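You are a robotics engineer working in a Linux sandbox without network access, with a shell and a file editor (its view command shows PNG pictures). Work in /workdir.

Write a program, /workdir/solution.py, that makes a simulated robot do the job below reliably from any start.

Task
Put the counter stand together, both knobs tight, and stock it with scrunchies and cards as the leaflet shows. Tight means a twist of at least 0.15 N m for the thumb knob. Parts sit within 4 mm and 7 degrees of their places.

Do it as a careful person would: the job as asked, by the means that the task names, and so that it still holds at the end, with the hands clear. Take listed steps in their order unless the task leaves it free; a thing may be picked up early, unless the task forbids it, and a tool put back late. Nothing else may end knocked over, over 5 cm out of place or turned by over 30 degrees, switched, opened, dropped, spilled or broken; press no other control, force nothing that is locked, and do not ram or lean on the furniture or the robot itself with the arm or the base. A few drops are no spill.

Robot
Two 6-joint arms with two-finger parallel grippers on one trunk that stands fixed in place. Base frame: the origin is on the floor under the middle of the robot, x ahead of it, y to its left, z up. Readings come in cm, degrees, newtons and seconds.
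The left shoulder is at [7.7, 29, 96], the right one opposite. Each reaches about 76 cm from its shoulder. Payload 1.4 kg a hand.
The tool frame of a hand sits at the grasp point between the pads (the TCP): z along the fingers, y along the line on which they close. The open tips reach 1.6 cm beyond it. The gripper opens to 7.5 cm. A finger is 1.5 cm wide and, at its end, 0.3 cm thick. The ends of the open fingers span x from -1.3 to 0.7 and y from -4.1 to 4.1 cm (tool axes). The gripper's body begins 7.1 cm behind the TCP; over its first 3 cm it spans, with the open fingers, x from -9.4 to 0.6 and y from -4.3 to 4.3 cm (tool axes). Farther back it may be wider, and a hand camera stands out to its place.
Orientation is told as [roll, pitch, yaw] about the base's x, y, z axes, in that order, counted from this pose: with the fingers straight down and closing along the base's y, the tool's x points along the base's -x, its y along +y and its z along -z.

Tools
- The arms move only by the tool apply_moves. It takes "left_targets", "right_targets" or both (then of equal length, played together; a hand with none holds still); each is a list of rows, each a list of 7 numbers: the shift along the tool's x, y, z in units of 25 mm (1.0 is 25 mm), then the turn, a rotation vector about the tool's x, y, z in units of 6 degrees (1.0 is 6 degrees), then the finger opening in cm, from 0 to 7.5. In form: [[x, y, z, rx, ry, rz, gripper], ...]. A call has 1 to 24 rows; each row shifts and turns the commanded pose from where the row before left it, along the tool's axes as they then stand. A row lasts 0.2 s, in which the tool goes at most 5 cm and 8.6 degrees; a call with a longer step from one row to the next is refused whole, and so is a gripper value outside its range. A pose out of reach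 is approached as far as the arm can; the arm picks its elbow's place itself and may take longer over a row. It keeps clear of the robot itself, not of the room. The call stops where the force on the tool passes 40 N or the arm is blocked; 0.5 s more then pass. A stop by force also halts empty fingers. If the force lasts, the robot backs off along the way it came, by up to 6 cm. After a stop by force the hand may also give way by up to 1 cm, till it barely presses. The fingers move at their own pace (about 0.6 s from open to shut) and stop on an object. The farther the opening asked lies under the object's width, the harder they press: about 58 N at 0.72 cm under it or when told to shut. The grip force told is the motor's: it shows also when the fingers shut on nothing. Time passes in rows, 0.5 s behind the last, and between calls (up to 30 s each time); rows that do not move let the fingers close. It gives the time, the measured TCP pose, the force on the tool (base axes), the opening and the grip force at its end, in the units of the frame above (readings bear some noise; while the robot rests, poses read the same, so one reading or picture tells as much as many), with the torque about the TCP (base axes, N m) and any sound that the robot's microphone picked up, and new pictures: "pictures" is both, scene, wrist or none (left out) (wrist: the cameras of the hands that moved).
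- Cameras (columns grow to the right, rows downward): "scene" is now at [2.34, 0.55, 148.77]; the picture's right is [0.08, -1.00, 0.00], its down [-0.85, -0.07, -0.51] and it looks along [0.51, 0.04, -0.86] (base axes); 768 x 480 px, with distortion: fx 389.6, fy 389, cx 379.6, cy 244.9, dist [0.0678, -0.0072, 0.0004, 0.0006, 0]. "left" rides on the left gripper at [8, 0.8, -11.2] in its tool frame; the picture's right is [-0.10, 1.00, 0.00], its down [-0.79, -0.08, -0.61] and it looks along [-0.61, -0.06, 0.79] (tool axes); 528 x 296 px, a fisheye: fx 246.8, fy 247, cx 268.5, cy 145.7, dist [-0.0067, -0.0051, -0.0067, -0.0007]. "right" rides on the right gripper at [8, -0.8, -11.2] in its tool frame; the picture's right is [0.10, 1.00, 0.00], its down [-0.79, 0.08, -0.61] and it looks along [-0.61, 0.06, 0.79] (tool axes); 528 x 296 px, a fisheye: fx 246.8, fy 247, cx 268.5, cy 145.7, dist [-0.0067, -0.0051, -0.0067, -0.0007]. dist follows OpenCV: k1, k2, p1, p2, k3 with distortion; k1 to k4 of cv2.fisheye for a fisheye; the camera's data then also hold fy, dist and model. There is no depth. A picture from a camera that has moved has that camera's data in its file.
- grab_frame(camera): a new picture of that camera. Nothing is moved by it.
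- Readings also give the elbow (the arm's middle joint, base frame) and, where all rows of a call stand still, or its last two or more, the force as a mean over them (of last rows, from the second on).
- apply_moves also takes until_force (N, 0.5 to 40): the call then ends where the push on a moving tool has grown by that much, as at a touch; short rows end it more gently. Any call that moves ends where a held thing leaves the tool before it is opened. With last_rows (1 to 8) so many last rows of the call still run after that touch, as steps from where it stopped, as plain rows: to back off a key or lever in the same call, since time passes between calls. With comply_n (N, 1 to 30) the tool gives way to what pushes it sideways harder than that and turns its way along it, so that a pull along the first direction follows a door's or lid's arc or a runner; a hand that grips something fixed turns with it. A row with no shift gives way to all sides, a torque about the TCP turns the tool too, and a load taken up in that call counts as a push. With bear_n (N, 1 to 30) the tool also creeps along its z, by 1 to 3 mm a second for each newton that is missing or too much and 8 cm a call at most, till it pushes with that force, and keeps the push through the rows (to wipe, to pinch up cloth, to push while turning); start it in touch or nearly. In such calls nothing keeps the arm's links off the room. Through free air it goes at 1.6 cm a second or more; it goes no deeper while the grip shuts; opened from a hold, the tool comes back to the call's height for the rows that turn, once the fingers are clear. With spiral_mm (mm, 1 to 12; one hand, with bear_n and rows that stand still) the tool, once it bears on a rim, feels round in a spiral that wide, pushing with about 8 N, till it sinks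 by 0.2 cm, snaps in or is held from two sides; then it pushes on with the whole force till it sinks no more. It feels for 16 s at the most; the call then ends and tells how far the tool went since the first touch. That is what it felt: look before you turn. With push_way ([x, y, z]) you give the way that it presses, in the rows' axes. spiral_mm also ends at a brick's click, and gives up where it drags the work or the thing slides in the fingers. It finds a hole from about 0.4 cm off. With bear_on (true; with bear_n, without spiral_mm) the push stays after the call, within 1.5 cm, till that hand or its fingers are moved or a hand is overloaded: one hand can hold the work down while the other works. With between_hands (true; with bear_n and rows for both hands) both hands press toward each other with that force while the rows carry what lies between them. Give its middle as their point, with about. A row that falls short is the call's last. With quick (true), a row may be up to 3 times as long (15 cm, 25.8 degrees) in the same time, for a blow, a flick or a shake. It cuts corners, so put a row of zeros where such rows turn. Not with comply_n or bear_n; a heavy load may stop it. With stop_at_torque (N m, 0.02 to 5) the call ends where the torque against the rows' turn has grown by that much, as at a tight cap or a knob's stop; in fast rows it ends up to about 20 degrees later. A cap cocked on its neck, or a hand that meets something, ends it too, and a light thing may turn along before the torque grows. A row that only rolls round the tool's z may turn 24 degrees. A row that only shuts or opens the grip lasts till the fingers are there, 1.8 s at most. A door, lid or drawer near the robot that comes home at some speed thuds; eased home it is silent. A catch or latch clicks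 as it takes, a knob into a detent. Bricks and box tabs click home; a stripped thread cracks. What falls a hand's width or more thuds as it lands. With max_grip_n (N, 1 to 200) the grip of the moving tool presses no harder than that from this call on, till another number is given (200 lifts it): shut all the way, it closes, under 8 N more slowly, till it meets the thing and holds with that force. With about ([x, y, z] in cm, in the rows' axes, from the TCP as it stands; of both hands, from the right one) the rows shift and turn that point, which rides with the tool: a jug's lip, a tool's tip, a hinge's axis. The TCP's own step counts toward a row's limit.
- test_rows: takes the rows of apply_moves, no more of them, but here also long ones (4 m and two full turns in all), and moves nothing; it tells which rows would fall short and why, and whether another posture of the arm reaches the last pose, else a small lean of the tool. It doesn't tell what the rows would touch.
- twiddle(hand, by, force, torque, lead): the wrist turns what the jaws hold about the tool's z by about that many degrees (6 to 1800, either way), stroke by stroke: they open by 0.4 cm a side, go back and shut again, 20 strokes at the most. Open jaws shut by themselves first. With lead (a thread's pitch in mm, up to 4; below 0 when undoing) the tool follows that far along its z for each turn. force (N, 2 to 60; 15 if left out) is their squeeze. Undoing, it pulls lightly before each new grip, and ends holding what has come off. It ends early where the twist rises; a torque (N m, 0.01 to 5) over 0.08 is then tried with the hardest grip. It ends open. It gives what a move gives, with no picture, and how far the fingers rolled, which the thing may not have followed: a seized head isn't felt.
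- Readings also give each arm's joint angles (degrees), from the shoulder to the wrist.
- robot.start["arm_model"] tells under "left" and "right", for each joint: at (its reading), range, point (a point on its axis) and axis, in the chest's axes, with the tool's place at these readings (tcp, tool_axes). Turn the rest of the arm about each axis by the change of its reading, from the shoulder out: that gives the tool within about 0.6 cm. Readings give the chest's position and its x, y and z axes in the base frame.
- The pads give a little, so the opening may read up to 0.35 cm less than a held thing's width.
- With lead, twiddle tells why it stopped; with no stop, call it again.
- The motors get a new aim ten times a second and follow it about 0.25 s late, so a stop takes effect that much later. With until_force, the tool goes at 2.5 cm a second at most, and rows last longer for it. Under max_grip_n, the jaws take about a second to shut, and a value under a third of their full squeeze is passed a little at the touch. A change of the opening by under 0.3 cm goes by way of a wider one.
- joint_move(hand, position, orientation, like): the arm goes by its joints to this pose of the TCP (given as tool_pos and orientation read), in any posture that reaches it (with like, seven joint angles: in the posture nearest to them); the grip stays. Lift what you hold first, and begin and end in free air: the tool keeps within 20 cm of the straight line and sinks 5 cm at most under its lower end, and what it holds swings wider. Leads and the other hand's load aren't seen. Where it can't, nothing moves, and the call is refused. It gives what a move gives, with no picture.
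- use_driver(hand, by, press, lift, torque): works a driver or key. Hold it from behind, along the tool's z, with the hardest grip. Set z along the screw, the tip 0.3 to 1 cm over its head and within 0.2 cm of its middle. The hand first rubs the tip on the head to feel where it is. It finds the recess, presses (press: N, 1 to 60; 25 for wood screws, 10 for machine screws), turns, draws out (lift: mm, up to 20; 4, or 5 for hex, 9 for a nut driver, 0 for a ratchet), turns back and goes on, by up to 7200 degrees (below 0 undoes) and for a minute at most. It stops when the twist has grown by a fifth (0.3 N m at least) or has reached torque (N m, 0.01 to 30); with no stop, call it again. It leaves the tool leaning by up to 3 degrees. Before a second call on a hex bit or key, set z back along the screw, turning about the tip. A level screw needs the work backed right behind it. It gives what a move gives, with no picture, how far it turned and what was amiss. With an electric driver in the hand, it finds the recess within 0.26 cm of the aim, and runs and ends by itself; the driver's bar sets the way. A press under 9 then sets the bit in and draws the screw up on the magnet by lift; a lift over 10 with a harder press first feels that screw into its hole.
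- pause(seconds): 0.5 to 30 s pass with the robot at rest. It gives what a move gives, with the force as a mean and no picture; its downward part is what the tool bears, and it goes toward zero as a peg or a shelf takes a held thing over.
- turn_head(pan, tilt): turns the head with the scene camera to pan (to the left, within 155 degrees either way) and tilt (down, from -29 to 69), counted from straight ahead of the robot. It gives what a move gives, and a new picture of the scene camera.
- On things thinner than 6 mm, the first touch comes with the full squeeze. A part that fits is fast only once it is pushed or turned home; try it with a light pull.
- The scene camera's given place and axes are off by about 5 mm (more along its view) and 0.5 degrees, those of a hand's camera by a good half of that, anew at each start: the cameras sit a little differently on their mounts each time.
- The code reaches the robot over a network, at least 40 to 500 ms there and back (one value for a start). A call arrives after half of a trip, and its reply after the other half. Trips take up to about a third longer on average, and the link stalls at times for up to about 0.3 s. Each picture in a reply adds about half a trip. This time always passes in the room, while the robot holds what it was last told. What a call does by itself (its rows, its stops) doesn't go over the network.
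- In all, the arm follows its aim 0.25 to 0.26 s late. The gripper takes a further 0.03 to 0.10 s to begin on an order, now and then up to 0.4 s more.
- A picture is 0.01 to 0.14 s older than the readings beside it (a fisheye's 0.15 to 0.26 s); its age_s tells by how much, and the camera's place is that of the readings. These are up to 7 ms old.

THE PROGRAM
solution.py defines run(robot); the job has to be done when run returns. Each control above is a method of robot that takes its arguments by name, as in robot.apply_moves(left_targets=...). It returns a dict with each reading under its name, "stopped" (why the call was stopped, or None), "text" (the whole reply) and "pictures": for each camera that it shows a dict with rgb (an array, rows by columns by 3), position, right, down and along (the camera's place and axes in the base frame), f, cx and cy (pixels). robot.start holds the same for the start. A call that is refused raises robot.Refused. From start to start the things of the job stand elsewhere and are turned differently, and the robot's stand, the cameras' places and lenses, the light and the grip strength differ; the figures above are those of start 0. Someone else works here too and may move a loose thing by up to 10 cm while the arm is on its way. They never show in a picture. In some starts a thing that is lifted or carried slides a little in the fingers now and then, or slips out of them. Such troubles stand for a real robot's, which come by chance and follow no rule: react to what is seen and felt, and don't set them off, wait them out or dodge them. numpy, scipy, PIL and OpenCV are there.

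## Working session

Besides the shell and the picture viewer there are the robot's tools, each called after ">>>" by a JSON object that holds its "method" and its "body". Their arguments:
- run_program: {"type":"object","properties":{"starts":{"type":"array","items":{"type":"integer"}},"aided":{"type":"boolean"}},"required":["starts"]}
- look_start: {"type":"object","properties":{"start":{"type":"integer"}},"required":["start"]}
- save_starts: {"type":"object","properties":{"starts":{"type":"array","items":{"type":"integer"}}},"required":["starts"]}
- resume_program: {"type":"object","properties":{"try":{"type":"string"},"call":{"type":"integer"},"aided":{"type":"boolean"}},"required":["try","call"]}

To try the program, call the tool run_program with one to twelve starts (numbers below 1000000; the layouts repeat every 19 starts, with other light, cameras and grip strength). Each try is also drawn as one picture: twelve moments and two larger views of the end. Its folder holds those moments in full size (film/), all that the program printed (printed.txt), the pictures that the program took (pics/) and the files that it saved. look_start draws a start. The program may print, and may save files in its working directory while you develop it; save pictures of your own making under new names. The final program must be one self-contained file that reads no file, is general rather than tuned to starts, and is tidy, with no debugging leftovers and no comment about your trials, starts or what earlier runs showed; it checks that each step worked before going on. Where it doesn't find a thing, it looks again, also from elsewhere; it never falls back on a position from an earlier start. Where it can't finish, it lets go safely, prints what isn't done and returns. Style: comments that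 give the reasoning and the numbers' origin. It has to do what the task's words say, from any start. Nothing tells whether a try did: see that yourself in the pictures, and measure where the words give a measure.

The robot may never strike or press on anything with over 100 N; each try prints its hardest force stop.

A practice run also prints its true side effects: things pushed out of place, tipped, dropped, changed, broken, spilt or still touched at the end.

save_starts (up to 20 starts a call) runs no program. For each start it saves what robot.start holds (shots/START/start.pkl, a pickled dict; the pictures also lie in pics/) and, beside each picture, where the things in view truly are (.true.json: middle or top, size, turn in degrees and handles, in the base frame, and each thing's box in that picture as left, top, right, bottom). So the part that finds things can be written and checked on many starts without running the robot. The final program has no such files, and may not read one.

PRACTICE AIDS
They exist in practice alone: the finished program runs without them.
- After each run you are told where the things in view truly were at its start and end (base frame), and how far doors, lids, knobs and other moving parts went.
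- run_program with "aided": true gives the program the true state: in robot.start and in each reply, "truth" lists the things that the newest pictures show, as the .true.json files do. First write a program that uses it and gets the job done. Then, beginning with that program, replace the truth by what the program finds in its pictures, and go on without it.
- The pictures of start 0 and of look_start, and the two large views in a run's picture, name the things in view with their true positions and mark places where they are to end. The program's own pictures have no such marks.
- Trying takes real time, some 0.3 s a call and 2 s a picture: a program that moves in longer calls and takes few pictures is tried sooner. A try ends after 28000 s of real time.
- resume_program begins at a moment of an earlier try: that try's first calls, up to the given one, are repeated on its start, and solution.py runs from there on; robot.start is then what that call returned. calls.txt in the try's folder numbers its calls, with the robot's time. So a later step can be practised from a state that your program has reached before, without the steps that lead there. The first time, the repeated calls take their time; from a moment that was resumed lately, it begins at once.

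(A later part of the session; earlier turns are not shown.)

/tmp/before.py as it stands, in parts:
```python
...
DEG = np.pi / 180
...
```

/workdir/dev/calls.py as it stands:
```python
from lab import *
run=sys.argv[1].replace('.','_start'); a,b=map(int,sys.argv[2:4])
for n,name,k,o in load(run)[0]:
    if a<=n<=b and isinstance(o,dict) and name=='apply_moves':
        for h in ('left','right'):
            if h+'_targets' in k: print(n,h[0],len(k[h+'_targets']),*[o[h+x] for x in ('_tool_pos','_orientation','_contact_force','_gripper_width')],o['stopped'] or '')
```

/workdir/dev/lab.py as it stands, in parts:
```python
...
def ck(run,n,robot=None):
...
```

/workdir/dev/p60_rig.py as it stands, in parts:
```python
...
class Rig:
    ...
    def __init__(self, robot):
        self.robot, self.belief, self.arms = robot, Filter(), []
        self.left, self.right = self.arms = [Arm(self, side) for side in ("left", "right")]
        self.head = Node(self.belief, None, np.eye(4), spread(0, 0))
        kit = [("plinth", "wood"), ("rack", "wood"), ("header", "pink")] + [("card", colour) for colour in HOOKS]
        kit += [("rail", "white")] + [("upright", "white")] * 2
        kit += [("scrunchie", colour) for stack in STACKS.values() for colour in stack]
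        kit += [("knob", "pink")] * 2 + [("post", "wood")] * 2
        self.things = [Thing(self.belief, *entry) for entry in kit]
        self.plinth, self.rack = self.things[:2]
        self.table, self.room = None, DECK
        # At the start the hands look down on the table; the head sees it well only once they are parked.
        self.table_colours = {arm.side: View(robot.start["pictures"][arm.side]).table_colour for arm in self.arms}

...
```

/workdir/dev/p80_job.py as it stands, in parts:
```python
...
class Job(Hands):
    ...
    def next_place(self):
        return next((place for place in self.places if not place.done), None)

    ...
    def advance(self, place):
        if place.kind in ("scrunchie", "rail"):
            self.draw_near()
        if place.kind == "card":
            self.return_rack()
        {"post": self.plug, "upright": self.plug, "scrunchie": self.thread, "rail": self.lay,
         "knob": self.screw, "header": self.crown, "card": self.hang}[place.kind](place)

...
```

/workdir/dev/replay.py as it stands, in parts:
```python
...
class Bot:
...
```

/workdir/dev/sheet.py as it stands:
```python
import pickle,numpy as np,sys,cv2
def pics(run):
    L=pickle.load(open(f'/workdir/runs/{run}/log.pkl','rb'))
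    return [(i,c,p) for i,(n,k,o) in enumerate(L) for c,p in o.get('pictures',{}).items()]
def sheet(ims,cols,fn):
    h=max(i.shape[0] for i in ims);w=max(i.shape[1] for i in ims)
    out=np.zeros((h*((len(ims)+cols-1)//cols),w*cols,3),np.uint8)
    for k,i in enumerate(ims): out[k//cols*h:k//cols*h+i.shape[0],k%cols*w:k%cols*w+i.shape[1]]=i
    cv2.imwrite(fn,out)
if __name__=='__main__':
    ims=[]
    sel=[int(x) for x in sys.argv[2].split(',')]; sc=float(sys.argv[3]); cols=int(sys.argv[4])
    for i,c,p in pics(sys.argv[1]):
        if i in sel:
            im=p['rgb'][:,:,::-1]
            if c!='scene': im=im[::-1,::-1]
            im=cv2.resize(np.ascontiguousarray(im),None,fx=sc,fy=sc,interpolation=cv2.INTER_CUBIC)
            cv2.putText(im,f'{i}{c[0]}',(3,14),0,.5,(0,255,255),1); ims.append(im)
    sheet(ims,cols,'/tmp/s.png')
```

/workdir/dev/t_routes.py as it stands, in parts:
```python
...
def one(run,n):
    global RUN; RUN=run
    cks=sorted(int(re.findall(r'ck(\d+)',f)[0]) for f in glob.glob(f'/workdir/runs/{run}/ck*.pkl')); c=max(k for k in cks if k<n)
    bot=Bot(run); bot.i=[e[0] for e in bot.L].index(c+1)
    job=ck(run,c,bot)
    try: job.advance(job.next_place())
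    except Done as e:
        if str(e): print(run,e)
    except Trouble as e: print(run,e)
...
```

View /tmp/s.png

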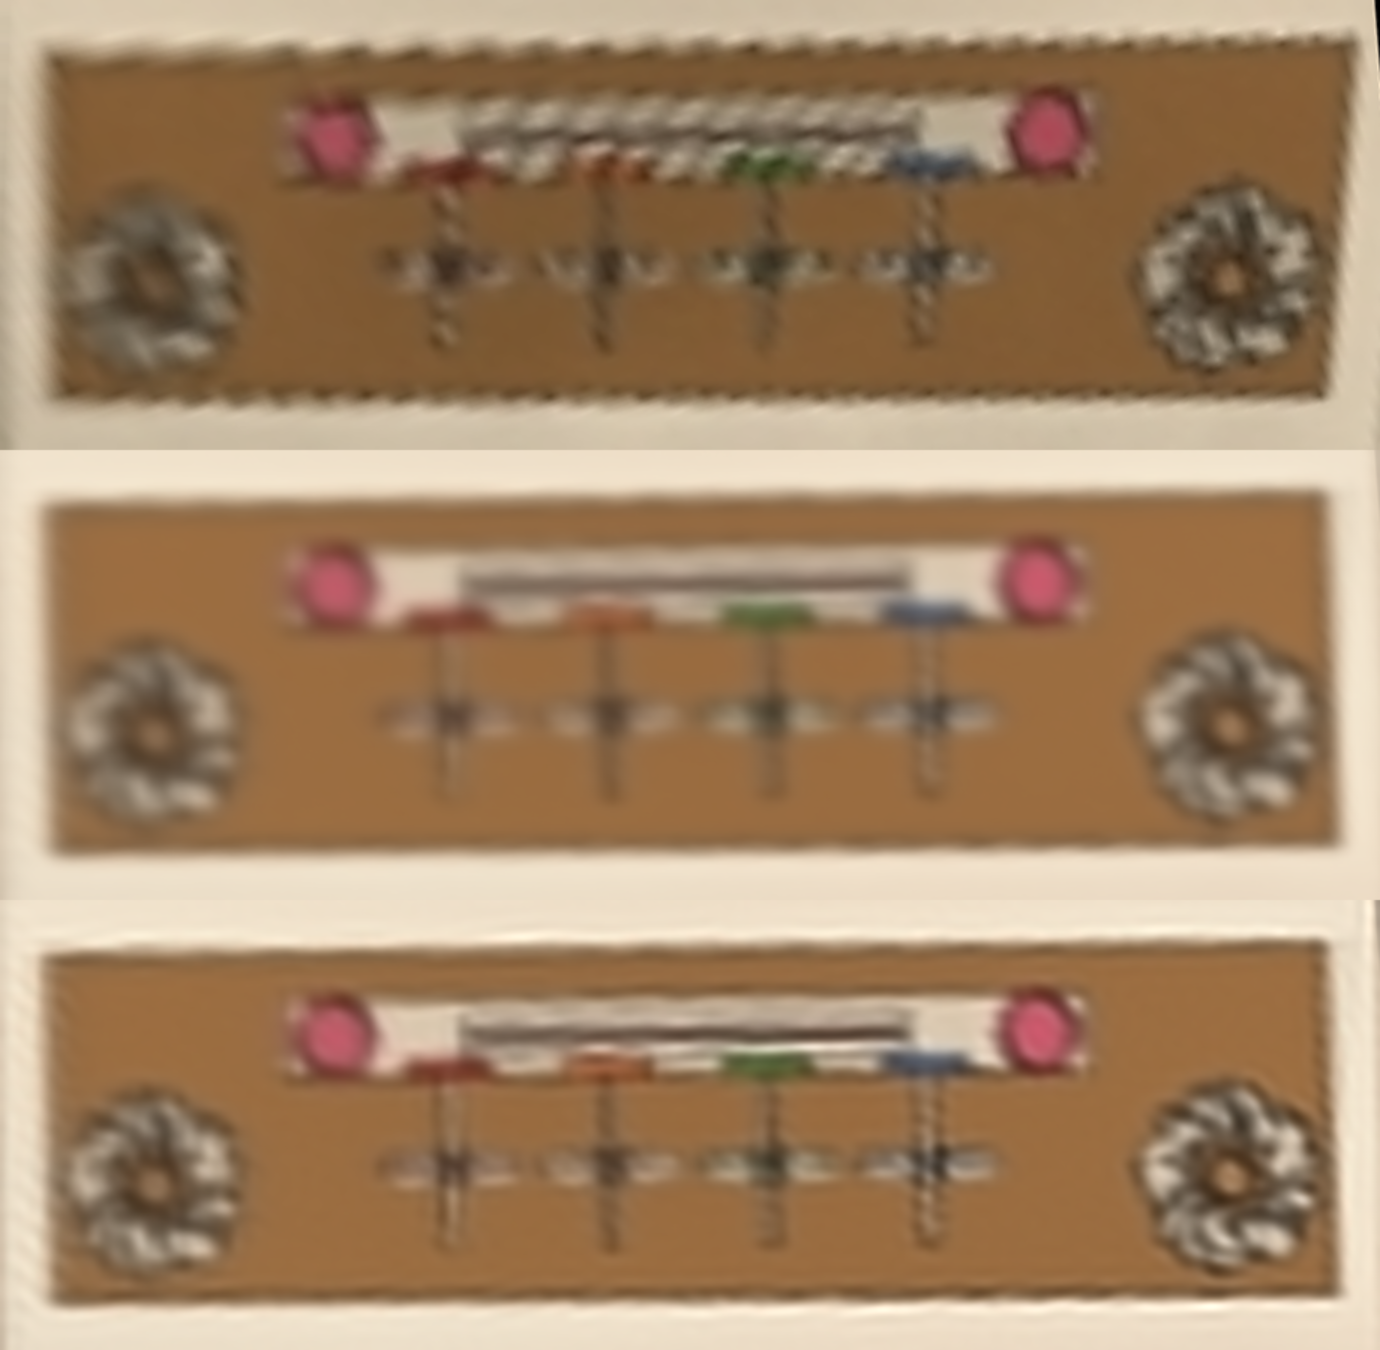

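```bash
cd /workdir/runs; cat 04[5689]_*/printed.txt 05[018]_*/printed.txt 06[01]_*/printed.txt | grep -E "^Setback" | sed -E 's/(left|right) //; s/(red|orange|green|blue|white|pink|purple|teal|yellow|wood) //' | sort | uniq -c | sort -rn; ls -d 04[5689]_* 05[018]_* 06[01]_* | wc -l; grep -l "Not done" 04[5689]_*/printed.txt 05[018]_*/printed.txt 06[01]_*/printed.txt | tr '\n' ' '; echo; grep -c "take the thread" 04[5689]_*/printed.txt 05[018]_*/printed.txt 06[01]_*/printed.txt | grep -v ":0"; cd ../dev; python3 - <<'E'
import glob,cv2
from sheet import sheet
ims=[]
F=sorted(glob.glob('/workdir/runs/061_start133/pics/*.png'),key=lambda f:int(f.split('/')[-1].split('_')[0]))
print([f.split('/')[-1][:-4] for f in F if 600<int(f.split('/')[-1].split('_')[0])<1000])
E
```

```text
     13 Setback: the arm does not reach.
     12 Setback: the scrunchie is not where it was.
     12 Setback: the rail slipped out.
     12 Setback: no way to move the upright.
     11 Setback: no free way for the arm.
      7 Setback: the upslipped out.
      6 Setback: the upis not where it was.
      6 Setback: the post is not in its socket.
      6 Setback: the post does not go in.
      6 Setback: the knob does not take the thread.
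      5 Setback: the upright does not go in.
      5 Setback: the plinth is not in sight.
      5 Setback: the card was missed by the fingers.
      4 Setback: the rail was missed by the fingers.
      4 Setback: no way to move the rail.
      4 Setback: no way to move the card.
      4 Setback: no part found for the scrunchie.
      3 Setback: the knob is not where it was.
      3 Setback: the knob is not on its stud.
      3 Setback: the card is not on its hook.
      3 Setback: no part found for the knob.
      3 Setback: no part found for the card.
      2 Setback: the scrunchie was missed by the fingers.
      2 Setback: the rail is not where it was.
      2 Setback: the card does not hang square.
      2 Setback: the arm stopped on its way: None.
      1 Setback: the uphas not stayed in its socket.
      1 Setback: the scrunchie slipped out.
      1 Setback: the rail has not stayed on the uprights.
      1 Setback: the rail has its place.
      1 Setback: the post is not where it was.
      1 Setback: the post has not stayed in its socket.
      1 Setback: the knob cannot be moved as it seems to lie.
      1 Setback: the card does not lie as expected.
      1 Setback: the arm stopped on its way: stopped in row 19 (left hand): the arm was blocked; the commanded pose is now the measuone.
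      1 Setback: no part found for the post.
108
046_start69/printed.txt 046_start77/printed.txt 048_start67/printed.txt 048_start77/printed.txt 048_start78/printed.txt 048_start86/printed.txt 049_start77/printed.txt 049_start88/printed.txt 049_start89/printed.txt 051_start129/printed.txt 058_start121/printed.txt 058_start129/printed.txt 058_start298/printed.txt 060_start206/printed.txt 060_start276/printed.txt 
045_start57/printed.txt:1
045_start59/printed.txt:1
048_start81/printed.txt:1
051_start121/printed.txt:1
061_start133/printed.txt:1
061_start140/printed.txt:1
['718_right', '721_right', '726_right', '730_right', '731_left', '733_right', '743_right', '745_right', '749_right', '750_right', '759_right', '761_right', '765_right', '766_right', '778_right', '780_right', '784_right', '785_right', '795_right', '797_right', '801_right', '805_right', '807_right', '812_scene', '814_right', '820_right', '821_scene', '823_right', '825_right', '827_scene', '830_right', '833_right', '838_right', '843_right', '844_left', '846_right', '854_right', '856_right', '864_right', '868_right']
```

```bash
cd /workdir/dev; python3 - <<'E'
import glob,cv2
from sheet import sheet
ims=[]
for n in ['721_right', '726_right', '730_right', '743_right', '745_right', '805_right', '814_right', '820_right', '821_scene', '823_right', '825_right', '827_scene', '830_right', '838_right', '843_right']:
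    im=cv2.imread(f'/workdir/runs/061_start133/pics/{n}.png')
    im=im[150:446,240:768].copy() if 'scene' in n else im[::-1,::-1].copy(); cv2.putText(im,n,(3,14),0,.5,(0,255,255),1); ims.append(im)
sheet(ims,3,'/tmp/s.png')
E
cd ../runs; grep -B3 "does not reach" 04[89]_*/debug.txt 05[08]_*/debug.txt 060_*/debug.txt | grep -E "TROUBLE|CHECKP" | cut -c1-130; sed -n '/def knob_shape/,/^$/p' ../dev/p30_parts.py
```

```text
048_start78/debug.txt-[456 935s] CHECKPOINT left white upright
048_start78/debug.txt:[458 943s] TROUBLE the left arm does not reach
048_start84/debug.txt:[511 937s] TROUBLE the left arm does not reach
049_start83/debug.txt:[652 1130s] TROUBLE the right arm does not reach
050_start77/debug.txt-[285 519s] CHECKPOINT left pink scrunchie
050_start77/debug.txt:[303 552s] TROUBLE the left arm does not reach
050_start83/debug.txt-[612 1021s] CHECKPOINT right pink knob
050_start83/debug.txt:[621 1032s] TROUBLE the right arm does not reach
058_start243/debug.txt-[311 574s] CHECKPOINT right yellow scrunchie
058_start243/debug.txt:[340 625s] TROUBLE the left arm does not reach
058_start298/debug.txt:[339 634s] TROUBLE the left arm does not reach
058_start298/debug.txt:[401 754s] TROUBLE the left arm does not reach
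060_start205/debug.txt-[316 567s] CHECKPOINT right yellow scrunchie
060_start205/debug.txt:[331 592s] TROUBLE the left arm does not reach
def knob_shape(colour):
    return turned(colour, (1.23, 0.6), (1.23, 1.75), (1.12, 1.9)) + turned(colour, (0.6, 0), (0.6, 0.7))
```

View /tmp/s.png

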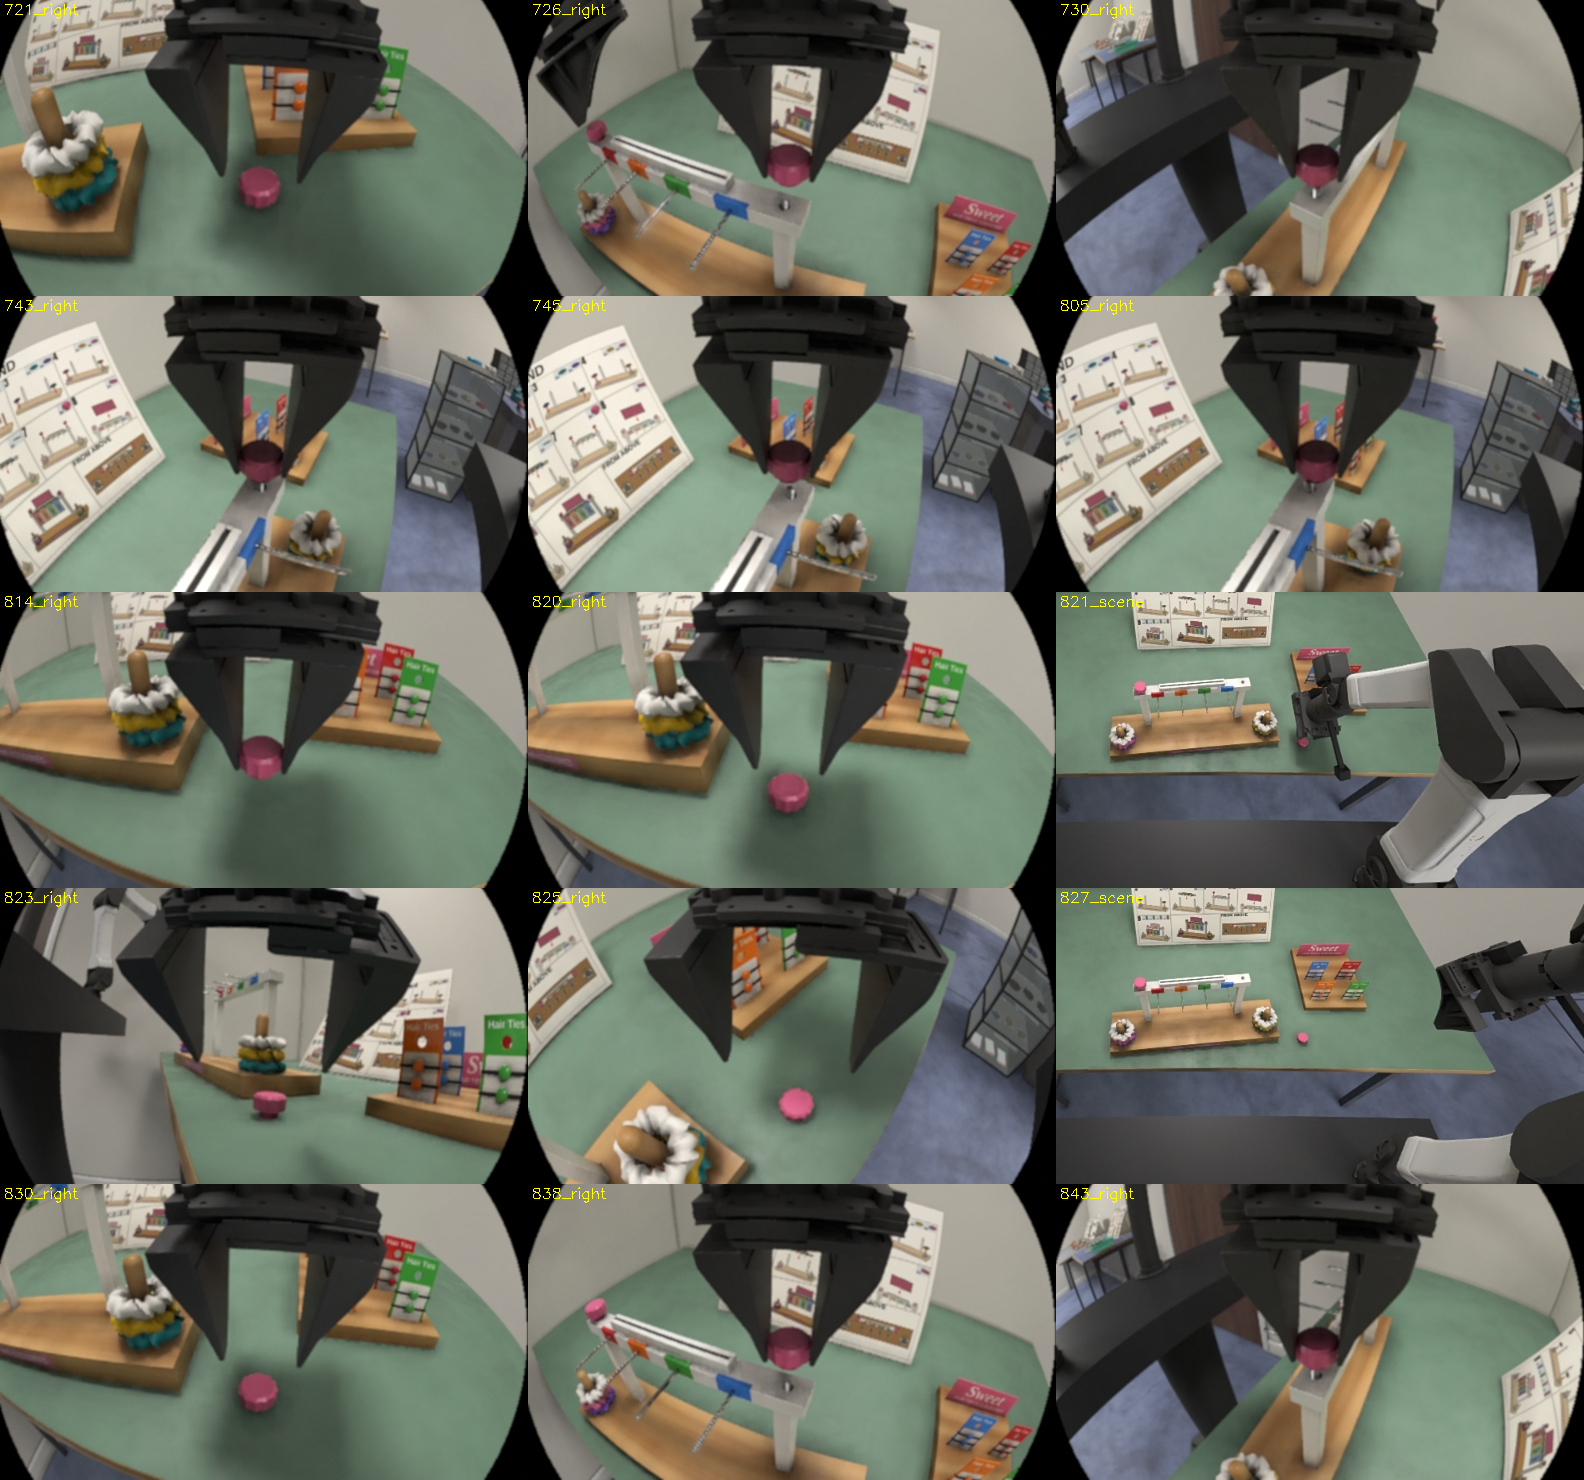

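```bash
cd /workdir/runs; grep -A2 "scores" 0*/debug.txt | cut -c1-330 | tail -30; cd ../dev; python3 calls.py 060.205 316 334 | cut -c1-120; python3 calls.py 058.243 328 341 | cut -c1-120; python3 calls.py 050.83 612 622 | cut -c1-120; cat > t_reach.py <<'E'
import sys,traceback,re
from lab import *
import lab; lab.dbg=lab.checkpoint=lab.hook=lambda *a:None; lab.tr=lambda *a:[]; lab.rel=lambda *a:0
from replay import Bot,Done
def one(run,n):
    cks=sorted(int(re.findall(r'ck(\d+)',f)[0]) for f in glob.glob(f'/workdir/runs/{run}/ck*.pkl')); c=max(k for k in cks if k<n)
    bot=Bot(run); bot.i=[e[0] for e in bot.L].index(c+1)
    job=ck(run,c,bot)
    if not hasattr(job,'table_colours'): job.table_colours={}
    try: job.advance(job.next_place())
    except Done as e: print(run,e)
    except Trouble as e:
        tb=e.__traceback__; print(run,e,[(f.name,f.lineno) for f in traceback.extract_tb(tb)][2:])
        while tb.tb_next: tb=tb.tb_next
        print((tb.tb_frame.f_locals.get('joints',np.zeros(1))/DEG).round())
for run,n in (('060_start205',331),('058_start243',340),('050_start83',621),('050_start77',303),('058_start298',339),('048_start84',511)): one(run,n)
E
OMP_NUM_THREADS=1 timeout 400 python3 t_reach.py
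```

```text
039_start33/debug.txt:[356 604s] scores [75 66 60 83 81 73 67 75 81 72 70 68 78 78 74 74 79 84 68 73 89 89 81 76 78 82 84 80 75 74 76 65 74 80 80 74 71]
039_start33/debug.txt-[356 604s] fallen pink knob [28.79 24.53 75.35] [0.72 0.26 0.64] []
039_start33/debug.txt:[362 616s] scores [99 65 66 72 66 72 68 70 71 70 67 68 76 74 71 73 72 72 67 70 70 74 72 74 66 74 74 75 77 77 76 70 70 74 71 66 78]
039_start33/debug.txt-[362 616s] fallen pink knob [ 47.72 -41.32  75.22] [0. 0. 1.] []
039_start33/debug.txt-[362 616s] CHECKPOINT left pink knob
--
045_start57/debug.txt:[512 918s] scores [95 68 76 70 72 70 70 71 62 71 74 78 72 78 77 63 72 67 61 73 71 75 78 70 68 72 84 75 74 83 78 74 78 76 74 70 69]
045_start57/debug.txt-[512 918s] fallen pink knob [34.13 24.02 75.26] [0. 0. 1.] []
045_start57/debug.txt-[512 918s] CHECKPOINT left pink knob
--
045_start59/debug.txt:[671 1317s] scores [90 70 59 65 72 64 72 66 64 67 65 61 71 77 68 70 69 72 75 63 70 69 72 72 85 77 69 70 78 80 81 69 65 74 75 69 62]
045_start59/debug.txt-[671 1317s] fallen pink knob [ 32.18 -23.95  75.32] [0. 0. 1.] []
045_start59/debug.txt-[671 1317s] CHECKPOINT right pink knob
--
046_start66/debug.txt:[204 346s] scores [100  85  76  78  79  93  93  88  87  83  81  70  78  82  93  93  92  88  85  89  90  90  93  99  88  96  95  97  94  83  80  83  72  72  82  80  77]
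046_start66/debug.txt-[204 346s] fallen pink knob [36.41 30.5  75.19] [0. 0. 1.] []
046_start66/debug.txt-[204 346s] haul 32 32 [('post', (40, 0)), ('post', (40, 0))]
--
048_start78/debug.txt:[456 935s] scores [5 0 0 0 0 0 0 0 0 0 0 0 0 0 0 0 0 0 0 3 3 3 3 3 3 3 3 3 3 3 3 3 3 3 3 3 3]
048_start78/debug.txt-[456 935s] fallen pink knob [68.98 15.15 75.26] [0. 0. 1.] []
048_start78/debug.txt-[456 935s] CHECKPOINT left white upright
--
048_start81/debug.txt:[494 882s] scores [96 74 73 82 87 82 78 83 84 83 83 77 80 89 83 82 80 75 85 84 70 69 71 76 85 84 79 71 75 74 78 80 87 86 85 86 87]
048_start81/debug.txt-[494 882s] fallen pink knob [26.13 -0.5  75.22] [0. 0. 1.] [([33.4, -26.5, 74.9], [74.0, 75.9], -39.0), ([26.0, -1.2, 74.9], [74.0, 75.9], 125.0)]
048_start81/debug.txt-[494 882s] CHECKPOINT left pink knob
--
048_start84/debug.txt:[527 967s] scores [88 66 72 70 81 75 77 78 72 76 64 69 71 75 75 74 80 69 70 70 64 60 63 73 76 79 83 79 72 73 78 85 72 73 77 81 77]
048_start84/debug.txt-[527 967s] fallen pink knob [24.03 -0.86 75.29] [0. 0. 1.] [([23.3, -0.6, 74.9], [74.0, 75.9], -31.0), ([24.7, -29.2, 74.9], [74.0, 75.9], -100.0)]
048_start84/debug.txt-[527 967s] CHECKPOINT left pink knob
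317 l 24 [72.55, 58.97, 80.7] [60.2, -0.2, -68.1] [-15.3, -4.8, 4.6] 0.21 
318 l 2 [72.49, 58.98, 79.66] [60.1, -0.2, -68.1] [-10.7, -3.6, 2.9] 0.21 
320 l 2 [72.88, 59.23, 79.79] [61.4, -0.5, -67.8] [-9.0, -3.0, 3.7] 0.21 
321 l 7 [72.72, 59.48, 79.06] [61.5, -0.2, -67.8] [-8.5, -3.6, 3.4] 0.21 
322 l 7 [73.09, 59.54, 79.43] [62.1, -0.3, -68.0] [-3.7, -1.5, 2.0] 0.21 
323 l 7 [72.6, 59.29, 78.28] [60.6, -0.4, -68.2] [-8.5, -3.1, 2.3] 0.21 
325 l 4 [73.14, 59.45, 77.72] [62.6, -0.3, -68.2] [-13.0, -4.7, 4.9] 0.21 
326 l 17 [66.18, 56.32, 77.93] [63.6, -0.4, -68.1] [5.0, 1.7, -2.4] 0.2 
327 l 6 [66.06, 56.46, 80.87] [62.4, -0.3, -67.8] [10.0, 3.3, -5.6] 0.19 
330 l 5 [68.94, 57.6, 79.79] [41.9, -1.0, -67.5] [-14.3, -4.7, -0.2] 0.19 
332 l 10 [68.83, 57.26, 83.25] [41.2, -1.0, -67.3] [5.6, 2.4, -3.0] 0.19 
333 l 16 [27.86, 46.41, 102.42] [2.5, -26.6, -21.2] [3.5, 1.3, 2.1] 0.19 
328 l 6 [69.5, 57.47, 80.9] [-43.9, 0.0, 112.3] [-10.1, -5.6, 1.4] 0.4 
330 l 3 [69.74, 57.65, 79.79] [-43.8, 0.0, 112.3] [-10.2, -6.5, 0.8] 0.4 
331 l 7 [69.65, 57.72, 78.43] [-43.7, 0.0, 112.2] [-13.8, -7.8, 3.0] 0.4 
332 l 7 [69.46, 57.73, 78.06] [-43.6, 0.1, 112.7] [-6.1, -3.8, 1.3] 0.4 
333 l 7 [69.48, 57.91, 78.61] [-43.5, -0.3, 112.8] [2.0, 1.2, -1.2] 0.4 
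335 l 4 [70.07, 57.99, 78.23] [-45.0, -0.5, 112.7] [-2.6, -2.6, 1.2] 0.4 
336 l 17 [62.62, 54.73, 78.3] [-44.6, -0.6, 112.8] [5.9, 2.2, -2.4] 0.4 
337 l 5 [62.54, 54.54, 82.24] [-43.9, -0.7, 112.8] [-0.9, -0.5, -3.2] 0.4 
339 l 5 [69.07, 57.49, 80.35] [-43.0, 0.1, 112.6] [-14.0, -6.1, 0.9] 0.4 
341 l 9 [68.92, 57.82, 84.53] [-43.0, 0.0, 113.1] [3.6, 1.1, -2.4] 0.4 
612 l 4 [40.9, 14.2, 95.39] [-0.1, -14.3, 25.5] [0.5, 1.0, -1.7] 4.04 
613 r 14 [59.5, -49.08, 81.48] [-3.6, -22.1, -8.4] [-16.3, 5.4, -1.1] 4.4 
617 r 3 [58.77, -48.95, 79.24] [-3.3, -19.9, -8.7] [5.2, -2.1, 0.0] 4.4 
618 r 7 [58.44, -49.1, 77.87] [-3.0, -19.4, -8.8] [2.0, 0.6, -0.3] 4.4 
619 r 7 [58.63, -49.08, 78.25] [-3.2, -20.0, -8.9] [7.9, -3.2, -0.5] 4.4 
620 r 7 [59.02, -49.22, 79.58] [-3.2, -21.0, -8.7] [3.5, -0.3, 0.1] 4.4 
622 l 6 [41.08, 14.32, 97.58] [-0.4, -14.5, 25.7] [-2.9, 0.2, -1.8] 4.04 
060_start205 the left arm does not reach [('thread', 299), ('bring', 84), ('fetch', 234), ('rake', 206), ('close_in', 102), ('line', 263), ('reach', 256)]
[[20. nan nan nan nan nan]
 [20. nan nan nan nan nan]]
058_start243 diverged 313 grab_frame apply_moves
050_start83 the right arm does not reach [('screw', 429), ('start_knob', 378), ('bring', 84), ('fetch', 229), ('pick', 112), ('close_in', 102), ('line', 263), ('reach', 256)]
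[[-19.  nan  nan  nan  nan  nan]]
050_start77 the left arm does not reach [('thread', 299), ('bring', 84), ('fetch', 234), ('rake', 206), ('close_in', 102), ('line', 263), ('reach', 256)]
[[ -5.  78. -57.  24.   7.  90.]
 [ -5.  nan  nan  nan  nan  nan]
 [ -5.  nan  nan  nan  nan  nan]
 [ -5.  nan  nan  nan  nan  nan]]
058_start298 the left arm does not reach [('plug', 128), ('press', 321), ('reach', 256)]
[[-47.  78. -33. -57.  55.  -1.]
 [-47.  77. -33. -52.  54.  -4.]
 [-47.  78. -36. -51.  55.  -2.]
 [-48.  79. -39. -49.  55.   0.]
 [-47.  78. -39. -44.  55.  -3.]
 [-47.  77. -40. -39.  54.  -6.]
 [-47.  79. -43. -37.  55.  -4.]
 [-47.  81. -47. -35.  55.  -2.]
 [-47.  80. -49. -29.  54.  -5.]
 [-46.  81. -52. -23.  54.  -8.]
 [-47.  83. -58. -20.  54.  -6.]
 [-47.  nan  nan  nan  nan  nan]]
048_start84 diverged 480 grab_frame apply_moves
```

```bash
cd /workdir/dev; sed -n 34,378p p20_vision.py
```

```text
def disc(radius):
    return cv2.getStructuringElement(cv2.MORPH_ELLIPSE, (2 * radius + 1,) * 2)


class View:
    """A picture, its lens, and the pose `at` of its camera (axes: right, down, along).

    `table` is about the colour that this camera gives the table top, if that is known yet.
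    """

    def __init__(self, picture, table=None):
        self.rgb = picture["rgb"].astype(np.float32)
        axes = np.c_[picture["right"], picture["down"], picture["along"]]
        self.at = pose(picture["position"], Rotation.from_matrix(axes).as_matrix())
        self.focal = np.array([picture["f"], picture["fy"]])
        self.centre = np.array([picture["cx"], picture["cy"]])
        self.dist = np.array(picture["dist"], float)
        self.fisheye = picture["model"] == "fisheye"
        self.hidden = np.ones(self.rgb.shape[:2], np.uint8)
        self.hidden[3:-3, 3:-3] = 0
        if self.fisheye:  # its picture is a circle as wide as the frame
            rows, columns = np.indices(self.hidden.shape)
            self.hidden[np.hypot(columns - self.centre[0], rows - self.centre[1]) > 255] = 1
        self.soft = cv2.GaussianBlur(self.rgb, (0, 0), 0.7)
        logs = np.log(self.soft + 3)
        self.light = np.log(self.soft.mean(2) + 3)
        chroma = logs[..., ::2] - logs[..., 1:2]
        if table is None:  # the commonest colour over the middle of the table, the dark gripper apart
            pixels = self.project(list(itertools.product(range(34, 70, 2), range(-50, 51, 2), [TABLE])))
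            hues, light = (sample(image, pixels[None])[0, self.shows(pixels)] for image in (chroma, self.light))
            hues = hues[light > np.percentile(light, 70) - 0.4]
            table = hues[(norm(hues[:, None] - hues) < 0.04).sum(1).argmax()]
        for reach in (0.14, 0.07):
            near = (norm(chroma - table) < reach) & (self.soft[..., 1] > 45)
            if near.sum() > 500:
                table = np.median(chroma[near], 0)
        self.table_colour, self.chroma = table, chroma - table
        self.table_light = np.percentile(self.light[near], 75) if near.any() else np.log(130)
        self.cache = {}

    def colour(self, name):
        """How well each pixel fits a class, from 0 to 1."""
        if name not in self.cache:
            if name == "any":
                out = np.ones_like(self.light)
            elif name == "foreign":  # unlike anything that it may lie on
                out = 1 - np.maximum(self.colour("table"), self.colour("wood"))
            elif name == "black":  # the fingers
                out = (self.table_light - 0.45 - self.light) / 0.3
            elif name == "dark":  # darker than all round it, as a hole is
                around = cv2.morphologyEx(self.light, cv2.MORPH_CLOSE, np.ones((31, 31)))
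                out = (around - self.light) / 0.5 - 0.3
            else:
                out = 2 - 1.5 * off_colour(self.chroma, name)
                # The grippers are as colourless as the white parts, but far darker.
                dimmest = -0.95 if name in ("white", "warm") else -2.0
                out = np.minimum(out, (self.light - self.table_light - dimmest) / 0.25)
                if name == "white":  # burnt-out white has lost the picture's colour cast
                    glare = (self.light - min(self.table_light + 0.15, np.log(200))) / 0.15
                    glare = np.minimum(glare, 3 - norm(self.chroma - np.float32(COLOURS[name][1])) / 0.06)
                    out = np.max([out, self.colour("warm"), glare], 0)
            self.cache[name] = np.clip(out, 0, 1).astype(np.float32)
        return self.cache[name]

    def slope(self, name, blur):
        """Gradient of a blurred class, scaled so that a clean border gives 1."""
        if (name, blur) not in self.cache:
            image = self.light if name == "light" else self.colour(name)
            down, right = np.gradient(cv2.GaussianBlur(image, (0, 0), blur))
            self.cache[name, blur] = np.dstack([right, down]) * np.float32(2.5 * blur)
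        return self.cache[name, blur]

    def lens(self, points):
        """Pixels of points given in the camera's axes."""
        k = self.dist
        if self.fisheye:
            off = np.arctan2(norm(points[..., :2]), points[..., 2])[..., None]
            flat = unit(points[..., :2]) * off * np.polyval([*k[::-1], 1], np.minimum(off, 1.3) ** 2)
        else:
            flat = np.clip(points[..., :2] / np.maximum(points[..., 2:], 1e-3), -2, 2)
            square = (flat ** 2).sum(-1, keepdims=True)
            skew = k[[3, 2]]
            flat = flat * (np.polyval([k[4], k[1], k[0], 1], square) + 2 * (flat @ skew)[..., None]) + square * skew
        return flat * self.focal + self.centre

    def project(self, points):
        return self.lens(put(inv(self.at), points))

    def rays(self, pixels):
        flat = goal = (np.asarray(pixels, float) - self.centre) / self.focal
        for _ in range(8):  # the distortion is mild, so plain iteration undoes it
            off = norm(flat)[..., None]
            ray = np.concatenate([unit(flat) * np.sin(off), np.cos(off)] if self.fisheye
                                 else [flat, np.ones_like(off)], -1)
            flat = flat + goal - (self.lens(ray) - self.centre) / self.focal
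        return unit(ray) @ self.at[:3, :3].T

    def on_level(self, pixels, height):
        rays = self.rays(pixels)
        return self.at[:3, 3] + rays * (height - self.at[2, 3]) / np.minimum(rays[..., 2:], -1e-3)

    def shows(self, pixels):
        columns, rows = np.clip(np.rint(pixels), 0, np.array(self.hidden.shape[::-1]) - 1).astype(int).T
        return self.hidden[rows, columns] == 0


# ---------------------------------------------------------------- shapes

class Shape:
    """Convex solids and flat marks, kept as short pieces of edge.

    A piece is a row of five vectors: its middle, its extent, the normals of the two
    faces that meet there, and a direction that points out of the coloured area.
    """

    def __init__(self, pieces=np.zeros((0, 5, 3)), colours=(), solids=()):
        self.pieces, self.colours, self.solids = np.array(pieces), np.array(colours, "U8"), list(solids)

    def __add__(self, other):
        return Shape(np.r_[self.pieces, other.pieces], np.r_[self.colours, other.colours],
                     self.solids + other.solids)

    def placed(self, at):
        pieces = self.pieces @ at[:3, :3].T
        pieces[:, 0] += at[:3, 3]
        back = inv(at)
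        return Shape(pieces, self.colours, [(planes @ back, put(at, corners)) for planes, corners in self.solids])

    def bulk(self, at=np.eye(4)):
        """The solids alone, placed."""
        return Shape(solids=self.solids).placed(at)

    def corners(self):
        return np.concatenate([corners for _, corners in self.solids])

    def near(self, points, margin):
        """The solids that come within a margin of the points' bounding box."""
        low, high = points.min(0) - margin, points.max(0) + margin
        return Shape(solids=[(planes, corners) for planes, corners in self.solids
                             if (corners.max(0) > low).all() and (corners.min(0) < high).all()])

    def entry(self, eye, points):
        """Where rays from eye through points first enter a solid; 1 is at the point."""
        first = np.full(len(points), np.inf)
        for planes, _ in self.solids:
            rate = planes[:, :3] @ (points - eye).T + 1e-12
            cut = -(planes[:, :3] @ eye + planes[:, 3])[:, None] / rate
            enter = np.where(rate < 0, cut, 0).max(0)
            hit = (enter > 0) & (enter < np.where(rate > 0, cut, np.inf).min(0))
            first[hit] = np.minimum(first, enter)[hit]
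        return first

    def gap(self, points):
        """A lower bound of each point's distance from the solids."""
        gaps = [(planes[:, :3] @ points.T + planes[:, 3:]).max(0) for planes, _ in self.solids]
        return np.min(gaps + [np.full(len(points), np.inf)], 0)


def cut_up(start, end, *vectors):
    count = int(np.ceil(norm(end - start) / 0.35))
    return [[start + (end - start) * (i + 0.5) / count, (end - start) / count, *vectors] for i in range(count)]


def solid(colour, corners):
    """The convex hull of the corners; with no colour it only hides and blocks."""
    hull = ConvexHull(corners)
    pieces = []
    for face, neighbours in enumerate(hull.neighbors if colour else ()):
        for corner, other in enumerate(neighbours):
            a, b = hull.equations[[face, other], :3]
            if face < other and a @ b < 0.9999:
                pieces += cut_up(*hull.points[np.delete(hull.simplices[face], corner)], a, b, unit(a + b))
    return Shape(np.reshape(pieces, (-1, 5, 3)), [colour] * len(pieces),
                 [(np.unique(hull.equations.round(6), axis=0), hull.points[hull.vertices])])


def box(colour, xs, ys, zs):
    return solid(colour, list(itertools.product(xs, ys, zs)))


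def ring(radius, height=0.0, count=20):
    angles = (np.arange(count) + 0.5) * 2 * np.pi / count
    return np.c_[radius * np.cos(angles), radius * np.sin(angles), np.full(count, height)]


def turned(colour, *profile):
    """A round solid from (radius, height) pairs."""
    return solid(colour, np.concatenate([ring(*pair) for pair in profile]))


def mark(colour, corners, normal=EZ):
    """A hole or a label on a face; the corners go anticlockwise round the normal."""
    corners = np.array(corners, float)
    pieces = []
    for start, end in zip(corners, np.roll(corners, -1, 0)):
        pieces += cut_up(start, end, normal, normal, unit(np.cross(end - start, normal)))
    return Shape(pieces, [colour] * len(pieces))


# ---------------------------------------------------------------- fitting shapes to pictures

class Outline:
    """The pieces of a shape's edge that a view should show, and how they move with a twist."""

    def __init__(self, view, shape, at, cover):
        self.view = view
        to_camera = inv(view.at) @ at
        eye = inv(to_camera)[:3, 3]
        middle, extent, face_a, face_b, out = shape.pieces.transpose(1, 0, 2)
        sight = unit(eye - middle)
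        a, b = (sight * face_a).sum(1), (sight * face_b).sum(1)
        flat = (face_a == face_b).all(1)
        # Light comes from above: a bar's top shows against its own dim sides, and a white
        # side that is only a few pixels high takes on the colour of the table.
        brighter = (face_a - face_b) @ at[2, :3]
        square = abs((face_a * face_b).sum(1)) < 0.1
        lit = np.isin(shape.colours, ("white", "wood")) & square & (abs(brighter) > 0.7)
        crease = lit & (a > 0) & (b > 0)
        sliver = lit & (shape.colours == "white") & (np.where((a > b)[:, None], face_a, face_b) @ at[2, :3] < 0.3)
        sliver &= np.maximum(a, b) * view.focal[0] < 3.5 * norm(eye - middle)
        # Seen at a grazing angle, the header's letters turn it white.
        sliver |= square & (shape.colours == "pink") & (np.maximum(a, b) < 0.2)
        out = np.where(crease[:, None], (face_b - face_a) * brighter[:, None], out)
        keep = np.where(flat, a > 0.2, (a * b < 0) & ~sliver | crease)
        keep = np.flatnonzero(keep & view.shows(view.lens(put(to_camera, middle))))
        middle, extent, flat = middle[keep], extent[keep], (flat | crease)[keep]
        side = unit(np.cross(extent, sight[keep]))
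        side *= np.sign((side * out[keep]).sum(1))[:, None]
        # An outer edge counts only where the shape itself is not behind it.
        clear = shape.entry(eye, middle + 0.06 * side) > np.where(flat, 0.98, 1e9)
        clear &= cover.entry(view.at[:3, 3], put(at, middle)) > 1 - 0.3 / norm(eye - middle)
        for margin in (-0.013, 0.013):  # three pixels either way
            beside = middle + margin * side * norm(eye - middle)[:, None]
            clear &= cover.entry(view.at[:3, 3], put(at, beside)) > 0.97
        pixels = view.lens(put(to_camera, middle))
        along = (view.lens(put(to_camera, middle + 0.01 * extent)) - pixels) * 100
        normals = unit(along)[:, ::-1] * [1, -1]
        normals *= np.sign(((view.lens(put(to_camera, middle + 0.01 * side)) - pixels) * normals).sum(1))[:, None]
        self.pixels, self.normals, self.points = pixels[clear], normals[clear], middle[clear]
        self.colours = shape.colours[keep][clear]
        self.weights = np.minimum(norm(along[clear]) / 3, 1)  # pieces under 3 px share their evidence
        self.flow = np.stack([view.lens(put(moved(to_camera, step), self.points)) - self.pixels
                              for step in np.eye(6) * 1e-4], -1) * 1e4

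    def scores(self, twists, blur):
        """The share of the outline that lies on a border of the right colour, for each twist."""
        total = np.zeros(len(twists))
        thin = 1 + len(self.pixels) // 250
        for name in set(self.colours):
            pick = np.flatnonzero(self.colours == name)[::thin]
            pixels = (self.pixels[pick, :, None] + self.flow[pick] @ twists.T + 0.5).astype(int)
            cells = tuple(np.clip(pixels[:, 1 - i], 0, size - 1) for i, size in enumerate(self.view.light.shape))
            border, shade = (np.einsum("ntk,nk->nt", self.view.slope(image, blur)[cells], self.normals[pick])
                             for image in (name, "light"))
            # A step in brightness counts a little too: white on a white wall has nothing else.
            total += thin * self.weights[pick] @ np.maximum(-border, np.minimum(2 * abs(shade), 0.4))
        return total / max(self.weights.sum(), 3)

    def edges(self, reach):
        """Per piece: pixels to the likeliest edge, the trust in it, and whether both sides have its colour."""
        steps = np.arange(-reach - 3, reach + 3.1, 0.5)
        line = self.pixels[:, None] + steps[:, None] * self.normals[:, None]
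        rgb = sample(self.view.soft, line)
        fits = np.zeros(line.shape[:2])
        for name in set(self.colours):
            fits[self.colours == name] = sample(self.view.colour(name), line[self.colours == name])
        change = norm(rgb[:, 7:-5] - rgb[:, 5:-7])
        contrast = norm(rgb[:, 9:-3] - rgb[:, 3:-9]) / (norm(rgb[:, 6:-6]) + 30)
        inside, outside = np.maximum(fits[:, :-12], fits[:, 3:-9]), fits[:, 12:]
        trust = np.clip(contrast / 0.15 - 0.2, 0, 1) * inside * (1 - 0.6 * outside)
        before, here, after = change[:, :-2], change[:, 1:-1], change[:, 2:]
        trust = trust[:, 1:-1] * (here >= before) * (here > after)
        best = (trust * (contrast[:, 1:-1] + 0.1) * np.exp(-(steps[7:-7] / reach) ** 2)).argmax(1)
        before, here, after, trust = (v[np.arange(len(best)), best] for v in (before, here, after, trust))
        peak = np.clip((after - before) / (4 * here - 2 * before - 2 * after + 1e-9), -1, 1)
        blended = np.minimum(inside, outside)[:, inside.shape[1] // 2] > 0.3
        return steps[7 + best] + 0.5 * peak, trust, blended


class Fit:
    """The pose `at` of a shape that best explains a view, given a guess and its covariance.

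    A random search on blurred colour maps gets within a pixel or two; least squares on
    the sharp edges does the rest. `due` is the length of outline that should show, in
    pieces, and `match` the share of it that was found. `rough` is how far, in cm, a true
    outline may stray from the shape's. `starts` are further poses to try.
    """

    def __init__(self, view, shape, guess, doubt, cover, rough=0.0, starts=()):
        self.view, self.shape, self.guess, self.stiffness = view, shape, guess, np.linalg.inv(doubt)
        self.cover = cover.near(np.vstack([put(guess, shape.corners()), view.at[:3, 3]]), 2)
        self.at, self.doubt, self.match, self.due = guess, doubt, 0.0, 0.0
        rough *= view.focal[0] / norm(guess[:3, 3] - view.at[:3, 3])
        self.search(doubt)
        results = []
        # The search may settle on a neighbouring edge, so the guess itself gets its chance too.
        for self.at in [self.at] * (self.at is not guess) + [guess, *starts]:
            for reach, slack in ((4, 1.5), (3, 0.8), (2.5, 0.5)):
                self.refine(reach + round(rough), slack + rough, 1 + rough)
            results.append((self.due * (2 * self.match - 1), self.match, self.due, self.at, self.doubt))
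            if self.match > 0.75 and not starts:
                break
        self.score, self.match, self.due, self.at, self.doubt = max(results, key=lambda result: result[0])
        away = twist_to(guess, self.at)
        self.surprise = away @ self.stiffness @ away
        self.good = self.due > 5 and self.match > 0.5 and self.surprise < 30

    def search(self, doubt):
        random = np.random.default_rng(0)
        for _ in range(7):
            outline = Outline(self.view, self.shape, self.at, self.cover)
            if not len(outline.pixels):
                return
            wander = np.sqrt(((outline.flow @ doubt) * outline.flow).sum() / len(outline.pixels))
            if wander < 1.5:
                return
            twists = random.standard_normal((600, 6)) @ np.linalg.cholesky(doubt).T * 1.2
            twists[0] = 0
            score = outline.scores(twists, 1.5 if wander < 7 else 3 if wander < 16 else 6)
            away = twists + twist_to(self.guess, self.at)
            score = score / max(score.max(), 0.4) - 0.004 * ((away @ self.stiffness) * away).sum(1)
            best = twists[np.argsort(-score)[:25]]
            self.at = moved(self.at, best[0])
            doubt = 0.6 * np.cov(best.T) + 0.03 * doubt

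    def refine(self, reach, slack, error):
        """One round of matching edges. Neighbours err together, hence a whole pixel of error."""
        outline = Outline(self.view, self.shape, self.at, self.cover)
        if not len(outline.pixels):
            self.match = self.due = 0.0
            return
        offset, trust, blended = outline.edges(reach)
        rate = np.einsum("nk,nki->ni", outline.normals, outline.flow)
        away, step = twist_to(self.guess, self.at), np.zeros(6)
        for _ in range(6):
            weight = outline.weights * trust / (1 + ((offset - rate @ step) / slack) ** 2) / error ** 2
            self.doubt = np.linalg.inv((rate.T * weight) @ rate + self.stiffness)
            step = self.doubt @ (rate.T @ (weight * offset) - self.stiffness @ away)
        self.at = moved(self.at, step)
        found = (abs(offset - rate @ step) < 1.3 * error) & (trust > 0.15)
        self.due = outline.weights @ np.where(blended & ~found, 0.25, 1)
        self.match = outline.weights @ found / self.due
```

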